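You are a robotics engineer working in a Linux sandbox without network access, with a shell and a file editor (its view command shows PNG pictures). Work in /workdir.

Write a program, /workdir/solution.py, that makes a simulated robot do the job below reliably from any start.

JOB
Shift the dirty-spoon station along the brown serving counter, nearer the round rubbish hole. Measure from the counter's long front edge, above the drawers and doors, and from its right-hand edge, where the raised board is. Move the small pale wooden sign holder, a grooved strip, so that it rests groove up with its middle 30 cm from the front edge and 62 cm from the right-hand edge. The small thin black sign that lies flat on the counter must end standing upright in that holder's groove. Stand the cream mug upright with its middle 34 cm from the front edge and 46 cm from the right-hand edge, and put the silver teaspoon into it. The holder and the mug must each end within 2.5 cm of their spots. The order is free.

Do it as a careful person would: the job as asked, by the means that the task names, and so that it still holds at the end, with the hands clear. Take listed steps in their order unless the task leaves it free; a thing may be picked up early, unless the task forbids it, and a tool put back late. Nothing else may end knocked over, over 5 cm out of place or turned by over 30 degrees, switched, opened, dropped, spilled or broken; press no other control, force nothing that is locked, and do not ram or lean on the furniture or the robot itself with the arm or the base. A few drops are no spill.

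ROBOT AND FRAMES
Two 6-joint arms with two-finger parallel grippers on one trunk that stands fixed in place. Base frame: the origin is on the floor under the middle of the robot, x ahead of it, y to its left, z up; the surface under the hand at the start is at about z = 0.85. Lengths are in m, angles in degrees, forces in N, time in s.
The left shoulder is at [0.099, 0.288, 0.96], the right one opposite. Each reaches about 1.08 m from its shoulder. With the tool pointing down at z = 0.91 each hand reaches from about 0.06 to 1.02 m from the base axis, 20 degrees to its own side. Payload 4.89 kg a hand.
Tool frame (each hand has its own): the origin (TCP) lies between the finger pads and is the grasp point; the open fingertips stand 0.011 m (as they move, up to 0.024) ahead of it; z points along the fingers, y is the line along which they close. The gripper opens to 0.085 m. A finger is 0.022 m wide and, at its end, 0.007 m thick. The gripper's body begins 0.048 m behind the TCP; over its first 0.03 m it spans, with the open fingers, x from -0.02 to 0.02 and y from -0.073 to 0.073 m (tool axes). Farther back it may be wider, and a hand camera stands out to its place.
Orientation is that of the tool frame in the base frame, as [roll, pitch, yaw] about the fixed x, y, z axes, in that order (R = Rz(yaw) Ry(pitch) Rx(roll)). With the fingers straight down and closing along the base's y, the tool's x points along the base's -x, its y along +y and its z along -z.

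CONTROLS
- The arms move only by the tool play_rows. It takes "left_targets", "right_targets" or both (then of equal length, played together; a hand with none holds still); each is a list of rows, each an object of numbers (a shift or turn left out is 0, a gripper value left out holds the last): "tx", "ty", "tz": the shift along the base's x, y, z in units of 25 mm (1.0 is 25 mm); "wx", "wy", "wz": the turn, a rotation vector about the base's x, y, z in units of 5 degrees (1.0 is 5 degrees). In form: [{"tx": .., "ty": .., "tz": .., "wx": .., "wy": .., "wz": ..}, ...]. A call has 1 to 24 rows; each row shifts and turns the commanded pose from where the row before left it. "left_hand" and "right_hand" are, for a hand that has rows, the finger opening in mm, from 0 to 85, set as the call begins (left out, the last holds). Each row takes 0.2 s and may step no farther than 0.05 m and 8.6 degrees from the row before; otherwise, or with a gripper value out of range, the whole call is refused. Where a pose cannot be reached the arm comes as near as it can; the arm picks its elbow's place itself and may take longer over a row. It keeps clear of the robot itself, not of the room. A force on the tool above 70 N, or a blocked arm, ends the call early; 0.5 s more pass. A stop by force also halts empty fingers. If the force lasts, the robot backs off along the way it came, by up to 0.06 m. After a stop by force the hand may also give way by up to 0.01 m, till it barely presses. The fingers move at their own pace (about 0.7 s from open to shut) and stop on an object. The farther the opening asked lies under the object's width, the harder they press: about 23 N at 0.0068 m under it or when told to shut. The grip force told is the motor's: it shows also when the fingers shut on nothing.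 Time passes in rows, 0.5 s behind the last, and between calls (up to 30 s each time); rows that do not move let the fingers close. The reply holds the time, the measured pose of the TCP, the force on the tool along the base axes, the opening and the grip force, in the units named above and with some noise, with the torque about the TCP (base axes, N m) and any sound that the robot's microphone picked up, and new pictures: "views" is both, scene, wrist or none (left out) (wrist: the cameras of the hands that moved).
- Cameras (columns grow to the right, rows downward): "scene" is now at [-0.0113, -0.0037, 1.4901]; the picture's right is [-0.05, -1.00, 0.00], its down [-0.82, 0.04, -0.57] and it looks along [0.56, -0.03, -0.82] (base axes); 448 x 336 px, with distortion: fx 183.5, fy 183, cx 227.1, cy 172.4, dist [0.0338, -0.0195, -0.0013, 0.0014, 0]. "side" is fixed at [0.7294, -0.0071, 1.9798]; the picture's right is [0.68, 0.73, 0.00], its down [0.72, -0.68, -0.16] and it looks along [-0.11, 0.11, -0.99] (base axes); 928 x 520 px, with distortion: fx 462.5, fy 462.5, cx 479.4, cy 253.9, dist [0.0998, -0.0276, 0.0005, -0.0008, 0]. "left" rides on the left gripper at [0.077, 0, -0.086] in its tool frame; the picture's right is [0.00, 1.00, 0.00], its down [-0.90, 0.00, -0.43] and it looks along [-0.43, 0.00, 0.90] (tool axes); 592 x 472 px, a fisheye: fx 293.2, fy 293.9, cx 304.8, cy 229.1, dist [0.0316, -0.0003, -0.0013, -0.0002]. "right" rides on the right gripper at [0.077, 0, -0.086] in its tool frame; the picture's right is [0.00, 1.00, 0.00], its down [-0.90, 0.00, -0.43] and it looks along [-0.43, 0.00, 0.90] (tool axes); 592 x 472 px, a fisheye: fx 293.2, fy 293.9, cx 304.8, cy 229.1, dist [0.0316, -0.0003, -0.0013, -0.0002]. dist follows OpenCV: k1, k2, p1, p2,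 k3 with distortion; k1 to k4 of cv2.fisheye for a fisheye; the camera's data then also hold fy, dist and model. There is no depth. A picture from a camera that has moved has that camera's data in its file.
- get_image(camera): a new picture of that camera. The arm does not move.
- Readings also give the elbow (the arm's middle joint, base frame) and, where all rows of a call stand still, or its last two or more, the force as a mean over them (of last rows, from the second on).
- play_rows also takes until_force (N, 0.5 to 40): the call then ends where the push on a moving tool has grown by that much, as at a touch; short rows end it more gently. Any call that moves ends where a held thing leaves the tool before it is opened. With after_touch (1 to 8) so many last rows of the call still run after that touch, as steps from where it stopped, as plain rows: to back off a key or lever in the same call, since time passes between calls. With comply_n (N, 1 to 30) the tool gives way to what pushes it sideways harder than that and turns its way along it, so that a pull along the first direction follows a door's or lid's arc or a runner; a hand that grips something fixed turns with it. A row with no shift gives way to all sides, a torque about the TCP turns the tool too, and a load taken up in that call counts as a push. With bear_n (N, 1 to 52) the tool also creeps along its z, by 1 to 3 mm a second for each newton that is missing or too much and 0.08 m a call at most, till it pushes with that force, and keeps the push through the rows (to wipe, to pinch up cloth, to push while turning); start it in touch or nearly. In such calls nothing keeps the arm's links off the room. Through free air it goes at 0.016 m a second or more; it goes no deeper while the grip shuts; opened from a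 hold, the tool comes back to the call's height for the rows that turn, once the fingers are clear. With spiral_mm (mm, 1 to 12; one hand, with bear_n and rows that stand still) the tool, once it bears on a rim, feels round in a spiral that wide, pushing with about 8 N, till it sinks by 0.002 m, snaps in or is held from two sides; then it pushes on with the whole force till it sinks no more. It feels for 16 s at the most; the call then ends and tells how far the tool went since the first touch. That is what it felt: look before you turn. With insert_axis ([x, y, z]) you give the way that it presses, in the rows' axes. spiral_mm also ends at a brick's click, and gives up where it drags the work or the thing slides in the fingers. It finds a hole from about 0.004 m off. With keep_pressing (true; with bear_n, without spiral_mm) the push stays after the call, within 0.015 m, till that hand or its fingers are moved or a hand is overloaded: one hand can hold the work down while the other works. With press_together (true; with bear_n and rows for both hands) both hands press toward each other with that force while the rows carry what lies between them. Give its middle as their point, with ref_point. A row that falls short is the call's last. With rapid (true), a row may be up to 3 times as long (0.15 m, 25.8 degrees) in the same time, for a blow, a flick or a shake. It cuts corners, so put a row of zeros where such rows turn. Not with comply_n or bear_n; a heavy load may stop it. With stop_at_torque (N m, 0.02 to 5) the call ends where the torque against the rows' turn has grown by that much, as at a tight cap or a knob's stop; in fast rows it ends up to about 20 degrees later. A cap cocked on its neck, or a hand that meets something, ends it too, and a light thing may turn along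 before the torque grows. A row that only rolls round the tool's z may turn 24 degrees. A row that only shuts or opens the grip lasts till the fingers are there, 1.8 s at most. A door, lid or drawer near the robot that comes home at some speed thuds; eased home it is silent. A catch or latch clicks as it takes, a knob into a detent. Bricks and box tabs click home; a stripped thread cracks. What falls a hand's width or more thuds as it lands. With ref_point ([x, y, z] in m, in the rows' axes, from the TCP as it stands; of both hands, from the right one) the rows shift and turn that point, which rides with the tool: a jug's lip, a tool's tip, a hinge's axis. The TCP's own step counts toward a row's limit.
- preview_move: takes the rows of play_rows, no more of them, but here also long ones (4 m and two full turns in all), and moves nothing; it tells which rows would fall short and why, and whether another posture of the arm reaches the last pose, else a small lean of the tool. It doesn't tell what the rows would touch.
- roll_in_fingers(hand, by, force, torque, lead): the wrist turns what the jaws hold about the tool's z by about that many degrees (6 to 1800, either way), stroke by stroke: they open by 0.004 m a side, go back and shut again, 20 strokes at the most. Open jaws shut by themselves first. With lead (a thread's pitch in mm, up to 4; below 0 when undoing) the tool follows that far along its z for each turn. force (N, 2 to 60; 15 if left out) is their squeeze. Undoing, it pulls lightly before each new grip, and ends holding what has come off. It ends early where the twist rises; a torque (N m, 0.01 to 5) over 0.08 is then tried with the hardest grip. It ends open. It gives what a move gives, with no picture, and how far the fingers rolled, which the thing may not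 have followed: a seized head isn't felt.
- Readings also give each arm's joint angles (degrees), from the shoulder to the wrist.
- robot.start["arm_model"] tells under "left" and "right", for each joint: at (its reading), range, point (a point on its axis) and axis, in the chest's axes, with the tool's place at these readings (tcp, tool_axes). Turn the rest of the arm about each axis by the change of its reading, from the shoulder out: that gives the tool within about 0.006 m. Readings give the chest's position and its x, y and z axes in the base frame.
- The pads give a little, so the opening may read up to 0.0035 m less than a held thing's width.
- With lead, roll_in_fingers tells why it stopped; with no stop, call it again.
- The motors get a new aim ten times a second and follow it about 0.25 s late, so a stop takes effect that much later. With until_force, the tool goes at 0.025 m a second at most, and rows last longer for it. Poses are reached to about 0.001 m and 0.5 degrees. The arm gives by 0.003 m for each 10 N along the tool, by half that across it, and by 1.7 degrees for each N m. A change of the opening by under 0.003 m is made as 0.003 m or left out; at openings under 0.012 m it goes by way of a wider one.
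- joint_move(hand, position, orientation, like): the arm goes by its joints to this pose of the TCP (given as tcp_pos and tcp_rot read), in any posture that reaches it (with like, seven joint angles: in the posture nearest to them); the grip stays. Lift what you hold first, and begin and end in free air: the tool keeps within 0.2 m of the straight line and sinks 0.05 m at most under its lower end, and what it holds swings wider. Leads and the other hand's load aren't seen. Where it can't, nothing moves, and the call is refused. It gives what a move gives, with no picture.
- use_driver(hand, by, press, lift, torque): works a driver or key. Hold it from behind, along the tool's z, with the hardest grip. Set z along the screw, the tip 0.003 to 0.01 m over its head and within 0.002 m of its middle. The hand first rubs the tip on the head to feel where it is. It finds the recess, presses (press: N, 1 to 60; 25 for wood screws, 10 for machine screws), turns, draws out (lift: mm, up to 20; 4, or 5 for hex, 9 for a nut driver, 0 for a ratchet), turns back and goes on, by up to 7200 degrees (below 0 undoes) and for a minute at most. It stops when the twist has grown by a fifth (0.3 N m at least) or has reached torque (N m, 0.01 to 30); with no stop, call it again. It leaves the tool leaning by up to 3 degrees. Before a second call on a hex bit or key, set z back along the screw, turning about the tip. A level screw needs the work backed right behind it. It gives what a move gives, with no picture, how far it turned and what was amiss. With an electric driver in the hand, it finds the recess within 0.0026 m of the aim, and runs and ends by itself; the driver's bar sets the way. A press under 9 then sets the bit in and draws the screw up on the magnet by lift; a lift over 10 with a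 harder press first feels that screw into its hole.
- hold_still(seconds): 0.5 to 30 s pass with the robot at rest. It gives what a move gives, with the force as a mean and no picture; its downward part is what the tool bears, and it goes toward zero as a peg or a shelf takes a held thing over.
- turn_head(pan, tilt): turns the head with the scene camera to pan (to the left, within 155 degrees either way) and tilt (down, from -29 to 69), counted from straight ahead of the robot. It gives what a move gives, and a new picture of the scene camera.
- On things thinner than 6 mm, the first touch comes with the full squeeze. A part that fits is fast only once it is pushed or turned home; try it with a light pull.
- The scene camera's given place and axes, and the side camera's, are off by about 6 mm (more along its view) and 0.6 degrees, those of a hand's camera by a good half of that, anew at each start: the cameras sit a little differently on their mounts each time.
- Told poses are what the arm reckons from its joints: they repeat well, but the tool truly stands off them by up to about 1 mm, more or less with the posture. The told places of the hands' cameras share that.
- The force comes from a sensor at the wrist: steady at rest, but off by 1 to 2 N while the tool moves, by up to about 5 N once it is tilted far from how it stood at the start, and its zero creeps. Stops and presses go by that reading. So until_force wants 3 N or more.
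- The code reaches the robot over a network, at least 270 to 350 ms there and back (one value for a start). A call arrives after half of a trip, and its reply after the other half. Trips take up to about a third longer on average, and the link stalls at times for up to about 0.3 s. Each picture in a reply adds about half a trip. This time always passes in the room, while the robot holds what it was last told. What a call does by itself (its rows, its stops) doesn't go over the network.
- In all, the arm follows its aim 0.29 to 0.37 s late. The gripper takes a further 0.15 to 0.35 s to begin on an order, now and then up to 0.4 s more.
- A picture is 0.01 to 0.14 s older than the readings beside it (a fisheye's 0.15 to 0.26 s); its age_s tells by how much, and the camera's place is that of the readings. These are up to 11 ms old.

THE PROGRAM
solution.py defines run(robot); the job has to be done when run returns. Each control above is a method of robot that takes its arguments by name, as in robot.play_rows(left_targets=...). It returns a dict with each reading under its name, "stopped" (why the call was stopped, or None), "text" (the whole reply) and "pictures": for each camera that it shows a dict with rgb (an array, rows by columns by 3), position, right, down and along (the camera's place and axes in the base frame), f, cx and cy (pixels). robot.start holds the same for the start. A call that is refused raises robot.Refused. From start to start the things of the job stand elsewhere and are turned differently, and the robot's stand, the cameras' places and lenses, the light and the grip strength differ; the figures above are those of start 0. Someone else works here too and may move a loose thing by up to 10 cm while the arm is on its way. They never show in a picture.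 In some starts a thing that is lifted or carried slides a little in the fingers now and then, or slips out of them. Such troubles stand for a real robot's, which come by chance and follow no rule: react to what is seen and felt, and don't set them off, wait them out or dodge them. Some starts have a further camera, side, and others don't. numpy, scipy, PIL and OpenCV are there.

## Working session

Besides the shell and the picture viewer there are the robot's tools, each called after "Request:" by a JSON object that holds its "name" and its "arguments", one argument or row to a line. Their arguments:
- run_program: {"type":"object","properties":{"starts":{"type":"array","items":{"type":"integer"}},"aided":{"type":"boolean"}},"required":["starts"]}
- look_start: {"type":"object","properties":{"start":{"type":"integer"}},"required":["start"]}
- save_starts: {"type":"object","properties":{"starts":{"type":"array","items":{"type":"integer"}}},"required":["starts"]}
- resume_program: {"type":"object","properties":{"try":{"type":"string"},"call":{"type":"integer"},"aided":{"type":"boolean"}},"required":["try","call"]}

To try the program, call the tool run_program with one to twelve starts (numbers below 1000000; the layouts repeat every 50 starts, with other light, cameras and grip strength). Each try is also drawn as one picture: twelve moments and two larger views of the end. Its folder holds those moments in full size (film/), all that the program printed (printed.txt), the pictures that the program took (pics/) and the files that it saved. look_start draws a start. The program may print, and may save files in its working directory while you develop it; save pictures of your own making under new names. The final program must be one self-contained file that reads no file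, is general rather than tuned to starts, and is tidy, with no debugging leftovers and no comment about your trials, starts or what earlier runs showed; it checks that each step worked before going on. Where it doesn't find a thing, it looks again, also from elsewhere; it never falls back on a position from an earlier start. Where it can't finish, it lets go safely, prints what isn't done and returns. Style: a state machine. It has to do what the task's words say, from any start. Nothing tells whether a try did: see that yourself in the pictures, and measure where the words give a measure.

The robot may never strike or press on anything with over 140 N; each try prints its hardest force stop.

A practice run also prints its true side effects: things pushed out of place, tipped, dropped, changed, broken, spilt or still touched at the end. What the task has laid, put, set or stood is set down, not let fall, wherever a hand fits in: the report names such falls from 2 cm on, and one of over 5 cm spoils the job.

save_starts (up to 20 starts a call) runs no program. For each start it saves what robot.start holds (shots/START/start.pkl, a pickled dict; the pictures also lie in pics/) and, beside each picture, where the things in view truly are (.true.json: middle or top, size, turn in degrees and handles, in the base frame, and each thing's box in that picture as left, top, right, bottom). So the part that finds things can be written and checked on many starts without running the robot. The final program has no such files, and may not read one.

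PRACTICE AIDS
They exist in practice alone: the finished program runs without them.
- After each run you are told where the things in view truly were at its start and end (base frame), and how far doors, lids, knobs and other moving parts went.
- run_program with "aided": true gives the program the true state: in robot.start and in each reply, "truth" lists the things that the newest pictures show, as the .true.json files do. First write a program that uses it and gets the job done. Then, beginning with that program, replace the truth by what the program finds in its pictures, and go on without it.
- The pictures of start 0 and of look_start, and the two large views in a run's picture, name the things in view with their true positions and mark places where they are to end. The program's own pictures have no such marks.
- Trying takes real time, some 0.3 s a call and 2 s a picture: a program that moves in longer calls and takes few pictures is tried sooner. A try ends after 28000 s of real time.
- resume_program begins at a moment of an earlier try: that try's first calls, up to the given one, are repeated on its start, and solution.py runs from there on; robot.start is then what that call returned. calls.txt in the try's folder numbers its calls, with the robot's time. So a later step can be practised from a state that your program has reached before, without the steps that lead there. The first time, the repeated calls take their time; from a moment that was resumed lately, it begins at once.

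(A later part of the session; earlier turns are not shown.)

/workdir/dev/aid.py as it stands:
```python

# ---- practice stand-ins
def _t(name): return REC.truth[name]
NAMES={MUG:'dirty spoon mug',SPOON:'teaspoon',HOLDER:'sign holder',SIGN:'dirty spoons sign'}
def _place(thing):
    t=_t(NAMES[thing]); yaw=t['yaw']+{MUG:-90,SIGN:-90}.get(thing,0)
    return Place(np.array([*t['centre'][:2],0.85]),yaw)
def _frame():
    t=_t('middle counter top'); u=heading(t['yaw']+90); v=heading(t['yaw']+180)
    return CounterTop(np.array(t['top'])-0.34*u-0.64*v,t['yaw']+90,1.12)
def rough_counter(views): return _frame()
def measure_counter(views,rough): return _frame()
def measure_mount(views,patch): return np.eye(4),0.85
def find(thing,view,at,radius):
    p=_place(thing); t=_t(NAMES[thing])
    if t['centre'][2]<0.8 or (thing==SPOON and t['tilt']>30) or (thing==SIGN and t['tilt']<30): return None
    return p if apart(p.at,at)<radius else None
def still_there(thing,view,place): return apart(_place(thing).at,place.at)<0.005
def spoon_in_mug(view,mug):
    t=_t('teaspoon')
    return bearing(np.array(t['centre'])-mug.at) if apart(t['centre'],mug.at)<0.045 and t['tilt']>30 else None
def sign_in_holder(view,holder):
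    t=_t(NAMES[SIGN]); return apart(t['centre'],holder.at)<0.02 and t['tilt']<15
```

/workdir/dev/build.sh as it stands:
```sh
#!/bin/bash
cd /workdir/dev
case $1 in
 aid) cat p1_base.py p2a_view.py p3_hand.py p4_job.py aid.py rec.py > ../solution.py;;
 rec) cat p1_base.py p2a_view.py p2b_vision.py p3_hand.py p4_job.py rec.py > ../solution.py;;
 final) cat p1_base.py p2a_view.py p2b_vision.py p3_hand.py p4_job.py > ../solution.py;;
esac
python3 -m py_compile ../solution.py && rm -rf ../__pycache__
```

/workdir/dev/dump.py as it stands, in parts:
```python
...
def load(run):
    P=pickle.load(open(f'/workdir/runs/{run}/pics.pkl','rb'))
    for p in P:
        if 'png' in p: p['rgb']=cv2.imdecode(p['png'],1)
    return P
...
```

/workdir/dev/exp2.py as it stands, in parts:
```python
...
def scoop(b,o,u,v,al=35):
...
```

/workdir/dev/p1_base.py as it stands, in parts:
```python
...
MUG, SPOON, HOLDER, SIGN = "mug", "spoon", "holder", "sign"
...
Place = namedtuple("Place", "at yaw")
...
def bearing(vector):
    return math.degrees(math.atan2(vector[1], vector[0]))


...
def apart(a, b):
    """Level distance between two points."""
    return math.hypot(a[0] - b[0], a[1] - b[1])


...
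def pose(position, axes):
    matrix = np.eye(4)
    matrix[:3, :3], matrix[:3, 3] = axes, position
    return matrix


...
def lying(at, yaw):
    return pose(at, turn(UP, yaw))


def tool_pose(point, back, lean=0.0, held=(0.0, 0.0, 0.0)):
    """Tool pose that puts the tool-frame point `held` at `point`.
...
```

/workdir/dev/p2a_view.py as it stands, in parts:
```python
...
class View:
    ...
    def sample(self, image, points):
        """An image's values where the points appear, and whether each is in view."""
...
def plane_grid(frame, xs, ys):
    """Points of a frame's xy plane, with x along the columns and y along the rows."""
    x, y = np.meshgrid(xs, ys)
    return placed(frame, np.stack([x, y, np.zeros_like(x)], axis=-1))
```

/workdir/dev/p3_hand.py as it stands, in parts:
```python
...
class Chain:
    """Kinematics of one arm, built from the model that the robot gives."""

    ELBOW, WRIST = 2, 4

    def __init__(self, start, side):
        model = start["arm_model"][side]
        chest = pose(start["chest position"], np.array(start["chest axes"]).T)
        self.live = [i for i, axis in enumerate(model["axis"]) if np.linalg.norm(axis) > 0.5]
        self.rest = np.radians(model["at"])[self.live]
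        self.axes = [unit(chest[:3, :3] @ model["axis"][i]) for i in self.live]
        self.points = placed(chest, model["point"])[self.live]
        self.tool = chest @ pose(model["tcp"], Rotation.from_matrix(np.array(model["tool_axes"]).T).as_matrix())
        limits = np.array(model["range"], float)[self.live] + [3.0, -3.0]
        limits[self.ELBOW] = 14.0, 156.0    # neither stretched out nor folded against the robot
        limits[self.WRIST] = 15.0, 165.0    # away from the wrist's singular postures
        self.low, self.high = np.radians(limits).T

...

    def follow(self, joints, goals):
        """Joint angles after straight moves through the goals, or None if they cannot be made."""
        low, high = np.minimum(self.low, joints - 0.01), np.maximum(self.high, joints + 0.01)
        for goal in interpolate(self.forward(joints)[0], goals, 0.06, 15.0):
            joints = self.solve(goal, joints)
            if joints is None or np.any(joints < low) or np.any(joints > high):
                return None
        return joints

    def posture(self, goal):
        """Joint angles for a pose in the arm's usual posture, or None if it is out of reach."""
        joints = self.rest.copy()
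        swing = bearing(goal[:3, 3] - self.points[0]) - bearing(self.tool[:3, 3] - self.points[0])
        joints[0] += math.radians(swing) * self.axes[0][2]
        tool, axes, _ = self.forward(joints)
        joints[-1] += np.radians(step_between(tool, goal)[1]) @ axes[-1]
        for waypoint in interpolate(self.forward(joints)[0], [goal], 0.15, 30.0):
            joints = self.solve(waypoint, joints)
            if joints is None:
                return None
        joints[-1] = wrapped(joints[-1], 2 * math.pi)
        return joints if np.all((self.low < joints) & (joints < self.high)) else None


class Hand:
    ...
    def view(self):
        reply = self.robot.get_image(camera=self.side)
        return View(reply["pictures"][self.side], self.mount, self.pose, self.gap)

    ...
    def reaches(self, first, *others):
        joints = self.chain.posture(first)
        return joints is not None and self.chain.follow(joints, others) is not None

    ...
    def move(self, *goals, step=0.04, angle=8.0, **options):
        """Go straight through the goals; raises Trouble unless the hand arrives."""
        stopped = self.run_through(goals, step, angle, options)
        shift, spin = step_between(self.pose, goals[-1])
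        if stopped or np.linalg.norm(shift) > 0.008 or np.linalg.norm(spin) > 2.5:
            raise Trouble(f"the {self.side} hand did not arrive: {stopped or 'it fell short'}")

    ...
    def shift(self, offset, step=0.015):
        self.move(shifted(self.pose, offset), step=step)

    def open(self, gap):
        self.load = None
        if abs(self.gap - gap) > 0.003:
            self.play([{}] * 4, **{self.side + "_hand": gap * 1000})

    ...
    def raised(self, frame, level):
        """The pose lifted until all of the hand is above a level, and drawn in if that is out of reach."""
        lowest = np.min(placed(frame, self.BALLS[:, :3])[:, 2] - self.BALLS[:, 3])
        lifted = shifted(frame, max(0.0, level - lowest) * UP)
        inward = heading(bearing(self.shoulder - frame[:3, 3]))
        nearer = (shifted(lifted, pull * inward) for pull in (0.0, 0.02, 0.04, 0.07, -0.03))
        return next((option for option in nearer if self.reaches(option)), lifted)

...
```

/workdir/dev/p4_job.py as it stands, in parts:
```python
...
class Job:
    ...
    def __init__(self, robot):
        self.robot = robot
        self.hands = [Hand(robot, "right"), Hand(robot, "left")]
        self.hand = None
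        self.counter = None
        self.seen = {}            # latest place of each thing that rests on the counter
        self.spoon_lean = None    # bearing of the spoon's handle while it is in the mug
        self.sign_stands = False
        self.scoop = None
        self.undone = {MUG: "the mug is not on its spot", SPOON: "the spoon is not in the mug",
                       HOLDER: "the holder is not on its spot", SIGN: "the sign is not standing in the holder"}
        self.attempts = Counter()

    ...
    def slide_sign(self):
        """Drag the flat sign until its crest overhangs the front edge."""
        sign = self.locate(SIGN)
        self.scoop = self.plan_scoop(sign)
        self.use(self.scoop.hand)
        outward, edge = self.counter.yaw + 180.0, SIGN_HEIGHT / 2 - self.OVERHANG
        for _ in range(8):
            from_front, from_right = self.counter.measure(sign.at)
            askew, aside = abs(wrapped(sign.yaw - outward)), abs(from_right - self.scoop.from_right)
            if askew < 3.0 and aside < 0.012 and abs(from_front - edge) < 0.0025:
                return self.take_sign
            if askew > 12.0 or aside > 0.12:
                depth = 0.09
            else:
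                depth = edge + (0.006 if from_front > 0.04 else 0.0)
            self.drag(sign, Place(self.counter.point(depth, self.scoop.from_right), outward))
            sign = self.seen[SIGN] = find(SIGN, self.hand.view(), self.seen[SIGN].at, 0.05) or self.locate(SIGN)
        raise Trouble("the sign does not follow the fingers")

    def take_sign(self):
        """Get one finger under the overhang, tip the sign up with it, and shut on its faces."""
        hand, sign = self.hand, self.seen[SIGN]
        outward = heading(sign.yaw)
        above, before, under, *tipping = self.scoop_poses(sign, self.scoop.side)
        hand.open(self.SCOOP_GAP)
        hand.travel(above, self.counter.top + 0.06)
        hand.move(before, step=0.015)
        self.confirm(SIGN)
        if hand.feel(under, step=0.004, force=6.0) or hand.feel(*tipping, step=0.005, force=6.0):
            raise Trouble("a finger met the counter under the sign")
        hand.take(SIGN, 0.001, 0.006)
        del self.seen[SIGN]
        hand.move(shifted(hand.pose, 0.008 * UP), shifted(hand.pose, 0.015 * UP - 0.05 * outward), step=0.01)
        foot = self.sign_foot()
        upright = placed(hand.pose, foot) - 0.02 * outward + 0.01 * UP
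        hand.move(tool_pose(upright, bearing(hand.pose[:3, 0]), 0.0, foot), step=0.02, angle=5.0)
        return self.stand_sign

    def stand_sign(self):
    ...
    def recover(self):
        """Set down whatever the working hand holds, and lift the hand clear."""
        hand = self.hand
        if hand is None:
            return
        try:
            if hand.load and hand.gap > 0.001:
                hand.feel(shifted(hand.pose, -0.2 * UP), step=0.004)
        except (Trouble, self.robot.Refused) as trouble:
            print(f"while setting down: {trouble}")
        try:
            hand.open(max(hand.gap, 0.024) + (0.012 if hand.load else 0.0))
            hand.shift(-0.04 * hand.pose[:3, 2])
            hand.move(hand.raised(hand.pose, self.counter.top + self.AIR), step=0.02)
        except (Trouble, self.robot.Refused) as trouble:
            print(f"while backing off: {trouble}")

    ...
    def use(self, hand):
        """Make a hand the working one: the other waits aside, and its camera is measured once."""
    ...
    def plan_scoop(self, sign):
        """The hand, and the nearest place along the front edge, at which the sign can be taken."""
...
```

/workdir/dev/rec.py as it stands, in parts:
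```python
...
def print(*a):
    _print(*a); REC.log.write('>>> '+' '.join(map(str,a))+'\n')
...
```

View /workdir/v/d.png

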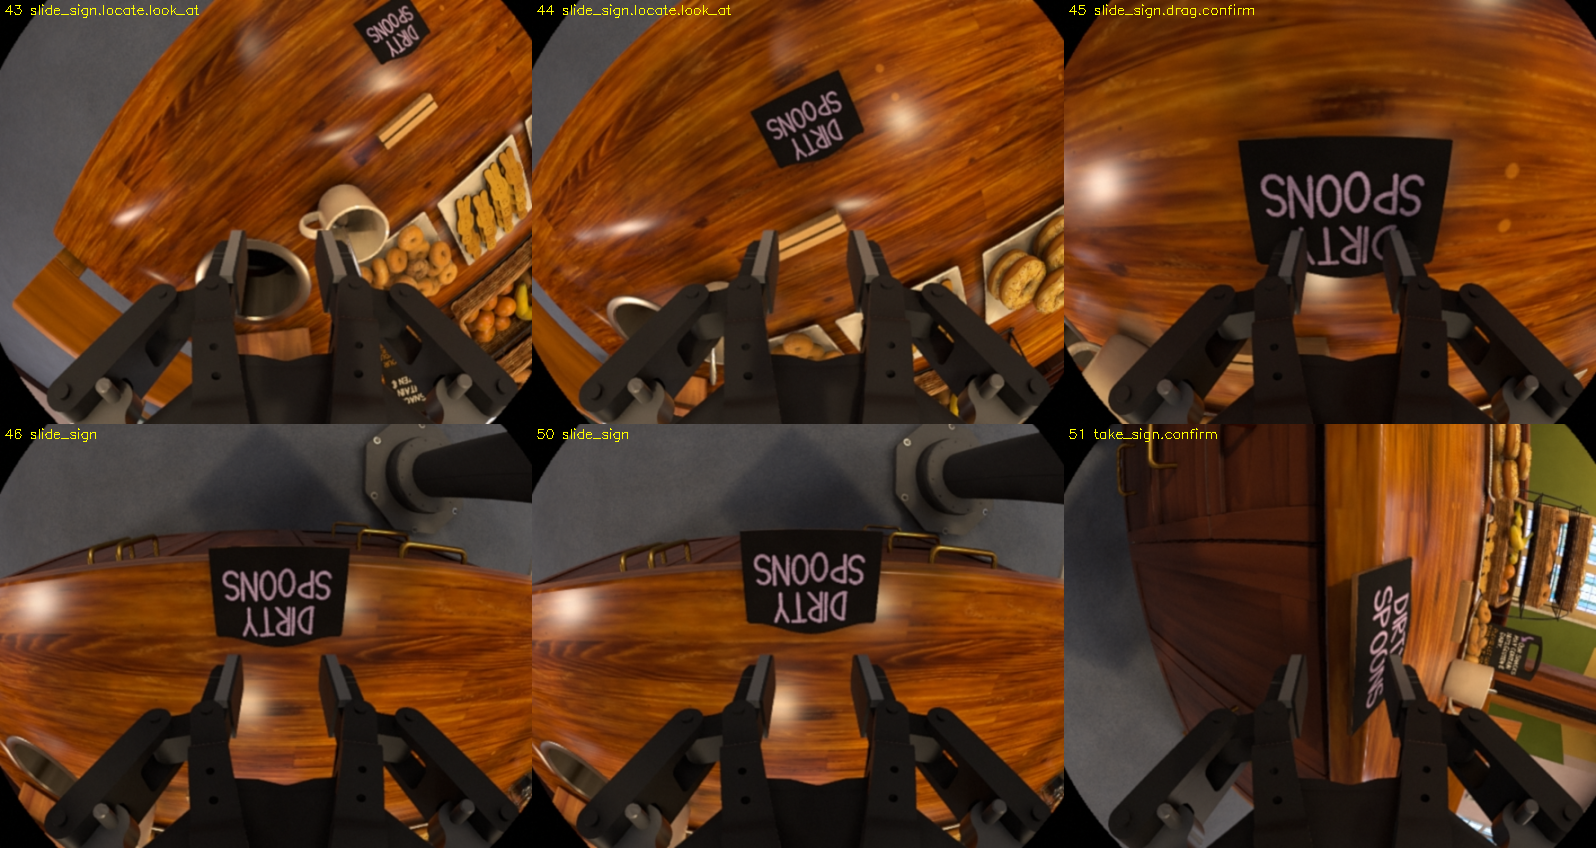

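```bash
cd /workdir/dev; python3 - <<'E'
s=open('p3_hand.py').read()
s=s.replace("""        limits[self.ELBOW] = 14.0, 156.0    # neither stretched out nor folded against the robot
        limits[self.WRIST] = 15.0, 165.0    # away from the wrist's singular postures
""","""        limits[self.ELBOW] = 9.0, 156.0     # neither stretched out nor folded against the robot
        limits[self.WRIST] = 10.0, 165.0    # away from the wrist's singular postures
""")
s=s.replace("""    ELBOW, WRIST = 2, 4
""","""    ELBOW, WRIST = 2, 4
    RESERVE = math.radians(8.0)    # kept at planned poses, so that the way between them stays in reach
""")
s=s.replace('''    def follow(self, joints, goals):
        """Joint angles after straight moves through the goals, or None if they cannot be made."""
        low, high = np.minimum(self.low, joints - 0.01), np.maximum(self.high, joints + 0.01)
''','''    def follow(self, joints, goals, reserve=0.0):
        """Joint angles after straight moves through the goals, or None if they cannot be made."""
        low, high = np.minimum(self.low + reserve, joints - 0.01), np.maximum(self.high, joints + 0.01)
''')
s=s.replace("np.all((self.low < joints) & (joints < self.high))","np.all((self.low + self.RESERVE < joints) & (joints < self.high))")
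s=s.replace("self.chain.follow(joints, others) is not None","self.chain.follow(joints, others, Chain.RESERVE) is not None")
open('p3_hand.py','w').write(s)

s=open('p4_job.py').read()
s=s.replace('''        try:
            hand.open(max(hand.gap, 0.024) + (0.012 if hand.load else 0.0))
            hand.shift(-0.04 * hand.pose[:3, 2])
            hand.move(hand.raised(hand.pose, self.counter.top + self.AIR), step=0.02)
''','''        try:
            if hand.load:
                self.seen[hand.load] = Place(np.array([*hand.pose[:2, 3], self.counter.top]), 0.0)
                hand.open(max(hand.gap + 0.012, 0.024))
            if hand.pose[2, 3] < self.counter.top + 0.11:
                hand.shift(-0.035 * hand.pose[:3, 2])
            hand.move(hand.raised(hand.pose, self.counter.top + self.AIR), step=0.02)
''')
s=s.replace('''        self.scoop = self.plan_scoop(sign)
        self.use(self.scoop.hand)
''','''        self.face_up = shows_text(self.hand.view(), sign)
        self.scoop = self.plan_scoop(sign)
        self.use(self.scoop.hand)
''')
s=s.replace("        self.scoop = None\n","        self.face_up = False      # of the sign, as it lies\n        self.scoop = None\n")
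s=s.replace('''        hand.move(tool_pose(upright, bearing(hand.pose[:3, 0]), 0.0, foot), step=0.02, angle=5.0)
        return self.stand_sign
''','''        back = bearing(hand.pose[:3, 0])
        hand.move(tool_pose(upright, back, 0.0, foot), step=0.02, angle=5.0)
        for about in (90.0, -90.0) if self.face_up else ():
            turning = [tool_pose(upright, back + about * part, 0.0, foot) for part in (1, 2)]
            if hand.chain.follow(hand.joints, turning, Chain.RESERVE) is not None:
                hand.move(*turning, angle=6.0)    # so that its text faces the front
                break
        return self.stand_sign
''')
open('p4_job.py','w').write(s)

s=open('aid.py').read()
s=s.replace("""    return p if apart(p.at,at)<radius else None
""","""    if thing==SIGN and shows_text(view,p): p=Place(p.at,p.yaw+180)
    return p if apart(p.at,at)<radius else None
def shows_text(view,sign):
    g=np.linspace(-0.025,0.025,40); v,ok=view.sample(view.rgb,plane_grid(lying(sign.at,sign.yaw),g,g))
    if ok.mean()<0.3: return False
    b=v[ok][:,2]; return np.percentile(b,92)>np.percentile(b,30)+45
""")
s=s.replace("and t['tilt']<15","and (t['tilt']<15 or t['tilt']>165)").replace("(thing==SIGN and t['tilt']<30)","(thing==SIGN and abs(t['tilt']-90)>60)")
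open('aid.py','w').write(s)
E
./build.sh aid
```

```text
(no output)
```

Request:
{"name": "run_program", "arguments": {
  "starts": [0,20,28,53,55,61],
  "aided": true
}}

```text
start 0: the program ran to its end; ended at 283 s after 170 calls; force stops 0; side effects: none; picture: runs/010_start0/film.png
truly, at the start (base frame, m): sign holder middle [0.512, 0.292, 0.859], turned -82.0 degrees; middle counter top top [0.813, 0.035, 0.85], turned -45.0 degrees; dirty spoons sign middle [0.418, 0.093, 0.851], turned -45.0 degrees; dirty spoons holder groove top [0.512, 0.292, 0.857], turned -82.0 degrees; dirty spoon mug middle [0.592, 0.282, 0.894], turned -3.0 degrees; teaspoon middle [0.718, -0.102, 0.855], turned 171.0 degrees; sugar sachet middle [0.458, 0.518, 0.895], turned -28.0 degrees; sweetener sachet middle [0.441, 0.529, 0.899], turned -103.0 degrees; sweetener sachet middle [0.439, 0.528, 0.894], turned -88.0 degrees; cinnamon sachet middle [0.472, 0.522, 0.889], turned -59.0 degrees; sugar sachet middle [0.449, 0.508, 0.884], turned -17.0 degrees; demerara sachet middle [0.461, 0.529, 0.89], turned 42.0 degrees; cinnamon sachet middle [0.47, 0.531, 0.89], turned -23.0 degrees; sugar sachet middle [0.458, 0.54, 0.889], turned 16.0 degrees; sachet jar clip middle [0.411, 0.508, 0.882], turned to 150.0 degrees (shut 0.0, open 150.0); sugar sachet middle [0.436, 0.52, 0.88], turned -71.0 degrees
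truly, at the end (base frame, m): sign holder middle [0.8, -0.007, 0.859], turned -45.0 degrees; middle counter top top [0.813, 0.035, 0.85], turned -45.0 degrees; dirty spoons sign middle [0.8, -0.007, 0.896], turned -45.0 degrees; dirty spoons holder groove top [0.8, -0.007, 0.857], turned -45.0 degrees; dirty spoon mug middle [0.943, -0.097, 0.894], turned 7.0 degrees; teaspoon middle [0.964, -0.084, 0.911], turned -151.0 degrees; mini doughnut middle [0.984, 0.037, 0.876], turned 137.0 degrees; mini doughnut middle [1.027, 0.024, 0.876], turned -107.0 degrees; gingerbread biscuit middle [0.954, 0.152, 0.868], turned -67.0 degrees; gingerbread biscuit middle [0.883, 0.205, 0.872], turned -44.0 degrees; mini doughnut middle [1.015, 0.067, 0.868], turned -72.0 degrees; mini doughnut middle [1.01, 0.104, 0.886], turned 170.0 degrees; mini doughnut middle [1.049, -0.006, 0.88], turned 14.0 degrees; gingerbread biscuit middle [0.849, 0.231, 0.874], turned -42.0 degrees; stale mini doughnut middle [1.042, 0.066, 0.884]; gingerbread biscuit middle [0.938, 0.194, 0.87], turned -53.0 degrees
truly, parts that move: sachet jar clip turns from 0 (shut) to 150 (open) degrees: 150 at the start, 150 to 150 on the way, 150 at the end; top counter drawer slides from 0 (shut) to 380 (open) mm: 0 at the start, 0 to 0 on the way, 0 at the end
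slide_sign: the sign is no longer where it was seen
Done: the mug and the holder are on their spots, with the spoon and the sign in them.
counter [ 1.0251 -0.658   0.85  ] 45.0 1.12

start 20: the program ran to its end; ended at 766 s after 465 calls; force stops 0; side effects: none; picture: runs/010_start20/film.png
truly, at the start (base frame, m): sign holder middle [0.768, 0.294, 0.859], turned -127.0 degrees; middle counter top top [0.8, -0.1, 0.85], turned -90.0 degrees; dirty spoons sign middle [0.561, 0.22, 0.851], turned -90.0 degrees; dirty spoons holder groove top [0.768, 0.294, 0.857], turned -127.0 degrees; dirty spoon mug middle [0.818, 0.23, 0.894], turned -48.0 degrees; teaspoon middle [0.594, -0.072, 0.855], turned -74.0 degrees
truly, at the end (base frame, m): sign holder middle [0.761, -0.12, 0.859], turned -90.0 degrees; middle counter top top [0.8, -0.1, 0.85], turned -90.0 degrees; dirty spoons sign middle [0.761, -0.119, 0.896], turned -90.0 degrees; dirty spoons holder groove top [0.761, -0.12, 0.857], turned -90.0 degrees; dirty spoon mug middle [0.792, -0.285, 0.894], turned -31.0 degrees; teaspoon middle [0.819, -0.277, 0.91], turned -166.0 degrees; mini doughnut middle [0.922, -0.22, 0.876], turned 92.0 degrees; mini doughnut middle [0.943, -0.259, 0.876], turned -152.0 degrees; gingerbread biscuit middle [0.982, -0.118, 0.868], turned -112.0 degrees; gingerbread biscuit middle [0.969, -0.03, 0.872], turned -89.0 degrees; mini doughnut middle [0.965, -0.221, 0.868], turned -117.0 degrees; mini doughnut middle [0.988, -0.191, 0.886], turned 125.0 degrees; gingerbread biscuit middle [0.964, 0.012, 0.874], turned -87.0 degrees; mini doughnut middle [0.937, -0.296, 0.88], turned -31.0 degrees; stale mini doughnut middle [0.983, -0.24, 0.884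]; gingerbread biscuit middle [1.0, -0.076, 0.87], turned -98.0 degrees
truly, parts that move: top counter drawer slides from 0 (shut) to 380 (open) mm: 0 at the start, 0 to 0 on the way, 0 at the end; sachet jar lid turns from 0 (shut) to 207 (open) degrees: 207 at the start, 207 to 207 on the way, 207 at the end; sachet jar clip turns from 0 (shut) to 150 (open) degrees: 150 at the start, 150 to 150 on the way, 150 at the end; middle counter drawer slides from 0 (shut) to 380 (open) mm: 0 at the start, 0 to 0 on the way, 0 at the end
move_mug: the mug is no longer where it was seen
slide_sign: the sign does not follow the fingers
slide_sign: the sign does not follow the fingers
slide_sign: the sign does not follow the fingers
slide_sign: the sign does not follow the fingers
Done: the mug and the holder are on their spots, with the spoon and the sign in them.
counter [ 0.46 -0.74  0.85] 0.0 1.12

start 28: the program ran to its end; ended at 350 s after 213 calls; force stops 0; side effects: none; picture: runs/010_start28/film.png
truly, at the start (base frame, m): sign holder middle [0.547, 0.256, 0.859], turned -82.0 degrees; middle counter top top [0.849, 0.0, 0.85], turned -45.0 degrees; dirty spoons sign middle [0.453, 0.057, 0.851], turned -45.0 degrees; dirty spoons holder groove top [0.547, 0.256, 0.857], turned -82.0 degrees; dirty spoon mug middle [0.628, 0.246, 0.894], turned -3.0 degrees; teaspoon middle [0.682, -0.107, 0.855], turned -75.0 degrees; sugar sachet middle [0.493, 0.483, 0.895], turned -28.0 degrees; sweetener sachet middle [0.477, 0.494, 0.899], turned -103.0 degrees; cinnamon sachet middle [0.507, 0.487, 0.889], turned -59.0 degrees; sweetener sachet middle [0.474, 0.492, 0.894], turned -88.0 degrees; sugar sachet middle [0.484, 0.473, 0.884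], turned -17.0 degrees; demerara sachet middle [0.496, 0.494, 0.89], turned 42.0 degrees; cinnamon sachet middle [0.506, 0.495, 0.89], turned -23.0 degrees; sugar sachet middle [0.494, 0.505, 0.889], turned 16.0 degrees; sachet jar clip middle [0.446, 0.472, 0.882], turned to 150.0 degrees (shut 0.0, open 150.0); sugar sachet middle [0.472, 0.485, 0.88], turned -71.0 degrees
truly, at the end (base frame, m): sign holder middle [0.835, -0.042, 0.859], turned -45.0 degrees; middle counter top top [0.849, 0.0, 0.85], turned -45.0 degrees; dirty spoons sign middle [0.834, -0.043, 0.896], turned -45.0 degrees; dirty spoons holder groove top [0.835, -0.042, 0.857], turned -45.0 degrees; dirty spoon mug middle [0.982, -0.134, 0.894], turned 11.0 degrees; teaspoon middle [1.003, -0.124, 0.912], turned -159.0 degrees; mini doughnut middle [1.019, 0.001, 0.876], turned 137.0 degrees; mini doughnut middle [1.062, -0.012, 0.876], turned -107.0 degrees; gingerbread biscuit middle [0.989, 0.116, 0.868], turned -67.0 degrees; gingerbread biscuit middle [0.918, 0.17, 0.872], turned -44.0 degrees; mini doughnut middle [1.05, 0.031, 0.868], turned -72.0 degrees; mini doughnut middle [1.046, 0.069, 0.886], turned 170.0 degrees; gingerbread biscuit middle [0.885, 0.195, 0.874], turned -42.0 degrees; mini doughnut middle [1.084, -0.041, 0.88], turned 14.0 degrees; stale mini doughnut middle [1.077, 0.031, 0.884]; gingerbread biscuit middle [0.973, 0.159, 0.87], turned -53.0 degrees
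truly, parts that move: sachet jar clip turns from 0 (shut) to 150 (open) degrees: 150 at the start, 150 to 150 on the way, 150 at the end; top counter drawer slides from 0 (shut) to 380 (open) mm: 0 at the start, 0 to 0 on the way, 0 at the end
move_mug: the mug is no longer where it was seen
Done: the mug and the holder are on their spots, with the spoon and the sign in them.
counter [ 1.0611 -0.693   0.85  ] 45.0 1.12

start 53: the program ran to its end; ended at 285 s after 163 calls; force stops 0; side effects: none; picture: runs/010_start53/film.png
truly, at the start (base frame, m): sign holder middle [0.512, 0.221, 0.859], turned -82.0 degrees; middle counter top top [0.813, -0.035, 0.85], turned -45.0 degrees; dirty spoons sign middle [0.418, 0.022, 0.851], turned -45.0 degrees; dirty spoons holder groove top [0.512, 0.221, 0.857], turned -82.0 degrees; dirty spoon mug middle [0.592, 0.211, 0.894], turned -3.0 degrees; teaspoon middle [0.661, -0.168, 0.855], turned 150.0 degrees; iced doughnut middle [0.704, 0.303, 0.906], turned 165.0 degrees; iced doughnut middle [0.755, 0.303, 0.931]; sugar sachet middle [0.458, 0.447, 0.895], turned -28.0 degrees; cinnamon sachet middle [0.472, 0.451, 0.889], turned -59.0 degrees; sweetener sachet middle [0.441, 0.458, 0.899], turned -103.0 degrees; iced doughnut middle [0.699, 0.305, 0.875], turned -45.0 degrees; sugar sachet middle [0.449, 0.437, 0.884], turned -17.0 degrees; cinnamon sachet middle [0.47, 0.46, 0.89], turned -23.0 degrees; demerara sachet middle [0.461, 0.458, 0.89], turned 42.0 degrees; sweetener sachet middle [0.439, 0.457, 0.894], turned -88.0 degrees
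truly, at the end (base frame, m): sign holder middle [0.8, -0.077, 0.859], turned -45.0 degrees; middle counter top top [0.813, -0.035, 0.85], turned -45.0 degrees; dirty spoons sign middle [0.8, -0.078, 0.896], turned -45.0 degrees; dirty spoons holder groove top [0.8, -0.077, 0.857], turned -45.0 degrees; dirty spoon mug middle [0.945, -0.17, 0.894], turned 12.0 degrees; teaspoon middle [0.966, -0.159, 0.912], turned -157.0 degrees; mini doughnut middle [0.984, -0.034, 0.876], turned 137.0 degrees; mini doughnut middle [1.027, -0.047, 0.876], turned -107.0 degrees; gingerbread biscuit middle [0.954, 0.081, 0.868], turned -67.0 degrees; gingerbread biscuit middle [0.883, 0.134, 0.872], turned -44.0 degrees; mini doughnut middle [1.015, -0.004, 0.868], turned -72.0 degrees; mini doughnut middle [1.01, 0.033, 0.886], turned 170.0 degrees; gingerbread biscuit middle [0.849, 0.16, 0.874], turned -42.0 degrees; mini doughnut middle [1.049, -0.076, 0.88], turned 14.0 degrees; stale mini doughnut middle [1.042, -0.005, 0.884]; gingerbread biscuit middle [0.938, 0.123, 0.87], turned -53.0 degrees
truly, parts that move: dispenser tap turns from 0 (shut) to 90 (open) degrees: 0 at the start, 0 to 0 on the way, 0 at the end; sachet jar clip turns from 0 (shut) to 150 (open) degrees: 150 at the start, 150 to 150 on the way, 150 at the end; top counter drawer slides from 0 (shut) to 380 (open) mm: 0 at the start, 0 to 0 on the way, 0 at the end
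Done: the mug and the holder are on their spots, with the spoon and the sign in them.
counter [ 1.0251 -0.728   0.85  ] 45.0 1.12

start 55: the program ran to its end; ended at 508 s after 356 calls; force stops 0; side effects: none; picture: runs/010_start55/film.png
truly, at the start (base frame, m): sign holder middle [0.512, 0.221, 0.859], turned -82.0 degrees; middle counter top top [0.813, -0.035, 0.85], turned -45.0 degrees; dirty spoons sign middle [0.418, 0.022, 0.851], turned -45.0 degrees; dirty spoons holder groove top [0.512, 0.221, 0.857], turned -82.0 degrees; dirty spoon mug middle [0.592, 0.211, 0.894], turned -3.0 degrees; teaspoon middle [0.694, -0.199, 0.855], turned 119.0 degrees; iced doughnut middle [0.704, 0.303, 0.906], turned 165.0 degrees; iced doughnut middle [0.755, 0.303, 0.931]; iced doughnut middle [0.699, 0.305, 0.875], turned -45.0 degrees; iced doughnut middle [0.76, 0.363, 0.904], turned -55.0 degrees; sugar sachet middle [0.458, 0.447, 0.895], turned -28.0 degrees; iced doughnut middle [0.769, 0.243, 0.906], turned -125.0 degrees; cinnamon sachet middle [0.472, 0.451, 0.889], turned -59.0 degrees; cinnamon sachet middle [0.47, 0.46, 0.89], turned -23.0 degrees; demerara sachet middle [0.461, 0.458, 0.89], turned 42.0 degrees; sweetener sachet middle [0.441, 0.458, 0.899], turned -103.0 degrees
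truly, at the end (base frame, m): sign holder middle [0.798, -0.078, 0.859], turned -45.0 degrees; middle counter top top [0.813, -0.035, 0.85], turned -45.0 degrees; dirty spoons sign middle [0.797, -0.077, 0.896], turned -45.0 degrees; dirty spoons holder groove top [0.798, -0.078, 0.857], turned -45.0 degrees; dirty spoon mug middle [0.948, -0.169, 0.894], turned 15.0 degrees; teaspoon middle [0.697, -0.198, 0.855], turned 112.0 degrees; mini doughnut middle [0.984, -0.034, 0.876], turned 137.0 degrees; mini doughnut middle [1.027, -0.047, 0.876], turned -107.0 degrees; gingerbread biscuit middle [0.954, 0.081, 0.868], turned -67.0 degrees; gingerbread biscuit middle [0.883, 0.134, 0.872], turned -44.0 degrees; mini doughnut middle [1.015, -0.004, 0.868], turned -72.0 degrees; mini doughnut middle [1.01, 0.033, 0.886], turned 170.0 degrees; gingerbread biscuit middle [0.849, 0.16, 0.874], turned -42.0 degrees; mini doughnut middle [1.049, -0.076, 0.88], turned 14.0 degrees; stale mini doughnut middle [1.042, -0.005, 0.884]; gingerbread biscuit middle [0.938, 0.123, 0.87], turned -53.0 degrees
truly, parts that move: sachet jar clip turns from 0 (shut) to 150 (open) degrees: 150 at the start, 150 to 150 on the way, 150 at the end; top counter drawer slides from 0 (shut) to 380 (open) mm: 0 at the start, 0 to 0 on the way, 0 at the end; dispenser tap turns from 0 (shut) to 90 (open) degrees: 0 at the start, 0 to 0 on the way, 0 at the end
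take_spoon: the spoon has left the fingers
take_spoon: the spoon is nowhere to be seen
take_spoon: the spoon is nowhere to be seen
take_spoon: the spoon is nowhere to be seen
take_spoon: the spoon is nowhere to be seen
take_spoon: the spoon is nowhere to be seen
take_spoon: the spoon is nowhere to be seen
Not done: the spoon is not in the mug.
counter [ 1.0251 -0.728   0.85  ] 45.0 1.12

start 61: the program ran to its end; ended at 912 s after 579 calls; force stops 0; side effects: none; picture: runs/010_start61/film.png
truly, at the start (base frame, m): sign holder middle [0.512, 0.221, 0.859], turned -82.0 degrees; middle counter top top [0.813, -0.035, 0.85], turned -45.0 degrees; dirty spoons sign middle [0.418, 0.022, 0.851], turned -45.0 degrees; dirty spoons holder groove top [0.512, 0.221, 0.857], turned -82.0 degrees; dirty spoon mug middle [0.592, 0.211, 0.894], turned -3.0 degrees; teaspoon middle [0.683, -0.129, 0.855], turned -135.0 degrees; sugar sachet middle [0.458, 0.447, 0.895], turned -28.0 degrees; sweetener sachet middle [0.441, 0.458, 0.899], turned -103.0 degrees; sugar sachet middle [0.449, 0.437, 0.884], turned -17.0 degrees; cinnamon sachet middle [0.472, 0.451, 0.889], turned -59.0 degrees; sweetener sachet middle [0.439, 0.457, 0.894], turned -88.0 degrees; demerara sachet middle [0.461, 0.458, 0.89], turned 42.0 degrees; iced doughnut middle [0.704, 0.303, 0.906], turned 165.0 degrees; cinnamon sachet middle [0.47, 0.46, 0.89], turned -23.0 degrees; sachet jar clip middle [0.411, 0.437, 0.882], turned to 150.0 degrees (shut 0.0, open 150.0); sugar sachet middle [0.436, 0.449, 0.88], turned -71.0 degrees
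truly, at the end (base frame, m): sign holder middle [0.798, -0.076, 0.859], turned -45.0 degrees; middle counter top top [0.813, -0.035, 0.85], turned -45.0 degrees; dirty spoons sign middle [0.537, -0.22, 0.851], turned -49.0 degrees; dirty spoons holder groove top [0.798, -0.076, 0.857], turned -45.0 degrees; dirty spoon mug middle [0.946, -0.17, 0.894], turned 20.0 degrees; teaspoon middle [0.966, -0.157, 0.913], turned -152.0 degrees; mini doughnut middle [0.984, -0.034, 0.876], turned 137.0 degrees; mini doughnut middle [1.027, -0.047, 0.876], turned -107.0 degrees; gingerbread biscuit middle [0.954, 0.081, 0.868], turned -67.0 degrees; gingerbread biscuit middle [0.883, 0.134, 0.872], turned -44.0 degrees; mini doughnut middle [1.015, -0.004, 0.868], turned -72.0 degrees; mini doughnut middle [1.01, 0.033, 0.886], turned 170.0 degrees; gingerbread biscuit middle [0.849, 0.16, 0.874], turned -42.0 degrees; mini doughnut middle [1.049, -0.076, 0.88], turned 14.0 degrees; stale mini doughnut middle [1.042, -0.005, 0.884]; gingerbread biscuit middle [0.938, 0.123, 0.87], turned -53.0 degrees
truly, parts that move: sachet jar clip turns from 0 (shut) to 150 (open) degrees: 150 at the start, 150 to 150 on the way, 150 at the end; top counter drawer slides from 0 (shut) to 380 (open) mm: 0 at the start, 0 to 0 on the way, 0 at the end; dispenser tap turns from 0 (shut) to 90 (open) degrees: 0 at the start, 0 to 0 on the way, 0 at the end
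move_mug: the mug is no longer where it was seen
slide_sign: the sign does not follow the fingers
slide_sign: the sign does not follow the fingers
slide_sign: the sign does not follow the fingers
slide_sign: the sign does not follow the fingers
slide_sign: the sign does not follow the fingers
slide_sign: the sign does not follow the fingers
slide_sign: the sign does not follow the fingers
Not done: the sign is not standing in the holder.
counter [ 1.0251 -0.728   0.85  ] 45.0 1.12
```

```bash
cd /workdir; cat > dev/track.py <<'E'
import sys,pickle,numpy as np
N={'dirty spoon mug':'mug','teaspoon':'spoon','sign holder':'holder','dirty spoons sign':'sign'}
for run in sys.argv[1:]:
    P=pickle.load(open(f'/workdir/runs/{run}/pics.pkl','rb')); last={}
    print('==',run,len(P))
    for i,p in enumerate(P):
        for k,n in N.items():
            t=p['truth'].get(k)
            if not t: continue
            cur=(tuple(t['centre']),t.get('yaw'),t['tilt'])
            if k in last and (np.linalg.norm(np.subtract(cur[0],last[k][0]))>0.0025 or abs(cur[2]-last[k][2])>2 or abs((cur[1] or 0)-(last[k][1] or 0))>2):
                print(f' {i} c{p["n"]} {p["tag"][-34:]} {n} d{np.round(np.subtract(cur[0],last[k][0])*1000).astype(int).tolist()} y{cur[1]} t{cur[2]}')
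                last[k]=cur
            last.setdefault(k,cur)
E
python3 dev/track.py 010_start0 010_start28 010_start53 010_start55; python3 dev/track.py 010_start20 010_start61 | head -70
```

```text
== 010_start0 47
 14 c43 check_mug.locate.look_at mug d[351, -379, 0] y7.0 t0
 20 c67 put_spoon spoon d[228, 6, 148] y-168.0 t36
 21 c70 put_spoon.confirm spoon d[8, 1, -81] y-166.0 t66
 22 c75 check_mug.locate.look_at spoon d[10, 11, -11] y-151.0 t60
 27 c97 check_holder.locate.look_at holder d[288, -299, 0] y-45.0 t0
 31 c108 slide_sign.drag.confirm sign d[-48, 51, 0] y-46.0 t90
 37 c127 slide_sign sign d[-59, -57, 0] y-46.0 t90
 39 c134 slide_sign sign d[-5, -7, 0] y-45.0 t90
 41 c146 stand_sign.sight_groove sign d[472, -108, 52] y-45.0 t0
 43 c160 check_mug.locate.look_at sign d[22, 21, -7] y-45.0 t1
== 010_start28 55
 12 c30 move_mug.carry.approach.confirm mug d[13, -87, 0] y4.0 t0
 17 c52 check_mug.locate.look_at mug d[341, -293, 0] y11.0 t0
 23 c76 put_spoon spoon d[302, -26, 148] y-171.0 t35
 24 c79 put_spoon.confirm spoon d[7, 1, -81] y-171.0 t65
 25 c84 check_mug.locate.look_at spoon d[12, 8, -10] y-159.0 t62
 30 c106 check_holder.locate.look_at holder d[287, -298, 0] y-45.0 t0
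 35 c121 slide_sign sign d[-45, -46, 0] y-46.0 t90
 37 c128 slide_sign sign d[-13, -14, 0] y-46.0 t90
 45 c156 slide_sign sign d[-3, -1, 0] y-46.0 t90
 47 c168 stand_sign.sight_groove sign d[420, -61, 65] y-45.0 t1
 51 c203 check_mug.locate.look_at sign d[22, 22, -20] y-45.0 t3
== 010_start53 44
 14 c43 check_mug.locate.look_at mug d[353, -381, 0] y12.0 t0
 20 c67 put_spoon spoon d[286, -1, 147] y-173.0 t35
 21 c70 put_spoon.confirm spoon d[8, 1, -81] y-172.0 t65
 22 c75 check_mug.locate.look_at spoon d[11, 9, -9] y-157.0 t62
 27 c97 check_holder.locate.look_at holder d[287, -298, 0] y-45.0 t0
 32 c113 slide_sign sign d[152, -165, 0] y-46.0 t90
 34 c120 slide_sign sign d[-31, -66, 0] y-46.0 t90
 36 c127 slide_sign sign d[0, -13, 0] y-45.0 t90
 38 c139 stand_sign.sight_groove sign d[238, 122, 65] y-45.0 t0
 40 c153 check_mug.locate.look_at sign d[23, 22, -20] y-45.0 t1
== 010_start55 105
 14 c43 check_mug.locate.look_at mug d[356, -380, 0] y15.0 t0
 20 c68 check_spoon.look_at spoon d[3, 1, 0] y112.0 t178
 87 c282 check_holder.locate.look_at holder d[286, -298, 0] y-45.0 t0
 92 c298 slide_sign sign d[154, -166, 0] y-45.0 t90
 94 c305 slide_sign sign d[-29, -74, 0] y-45.0 t90
 96 c312 slide_sign sign d[-4, -6, 0] y-45.0 t90
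 98 c324 stand_sign.sight_groove sign d[236, 126, 64] y-45.0 t0
 100 c343 check_mug.locate.look_at sign d[22, 21, -19] y-45.0 t0
== 010_start20 124
 16 c45 move_mug.carry.approach.confirm mug d[-39, -45, 0] y-51.0 t0
 21 c72 check_mug.locate.look_at mug d[23, -481, 0] y-24.0 t0
 24 c87 check_mug.locate.look_at mug d[-10, 11, 0] y-31.0 t0
 30 c111 put_spoon spoon d[200, -213, 147] y-179.0 t35
 31 c114 put_spoon.confirm spoon d[8, 0, -81] y-179.0 t65
 32 c119 check_mug.locate.look_at spoon d[17, 8, -11] y-166.0 t57
 37 c144 check_holder.locate.look_at holder d[-8, -414, 0] y-90.0 t0
 42 c163 slide_sign sign d[-54, 1, 0] y-86.0 t90
 44 c170 slide_sign sign d[-16, 0, 0] y-87.0 t90
 46 c177 slide_sign sign d[-11, -2, 0] y-87.0 t90
 52 c198 slide_sign sign d[-3, 0, 0] y-87.0 t90
 88 c323 slide_sign sign d[-3, 1, 0] y-87.0 t90
 118 c431 stand_sign.sight_groove sign d[255, -338, 65] y-90.0 t0
 120 c455 check_mug.locate.look_at sign d[32, -1, -20] y-90.0 t0
== 010_start61 167
 12 c30 move_mug.carry.approach.confirm mug d[23, -92, 0] y-4.0 t0
 17 c52 check_mug.locate.look_at mug d[331, -289, 0] y20.0 t0
 23 c76 put_spoon spoon d[266, -40, 148] y-173.0 t35
 24 c79 put_spoon.confirm spoon d[7, 1, -81] y-174.0 t65
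 25 c84 check_mug.locate.look_at spoon d[10, 11, -9] y-152.0 t63
 30 c106 check_holder.locate.look_at holder d[286, -297, 0] y-45.0 t0
 35 c122 slide_sign sign d[126, -135, 0] y-46.0 t90
 39 c135 slide_sign sign d[-4, -75, 0] y-51.0 t90
 41 c142 slide_sign sign d[-1, -20, 0] y-52.0 t90
 43 c149 slide_sign sign d[-1, -7, 0] y-51.0 t90
 49 c170 slide_sign sign d[0, -3, 0] y-50.0 t90
```

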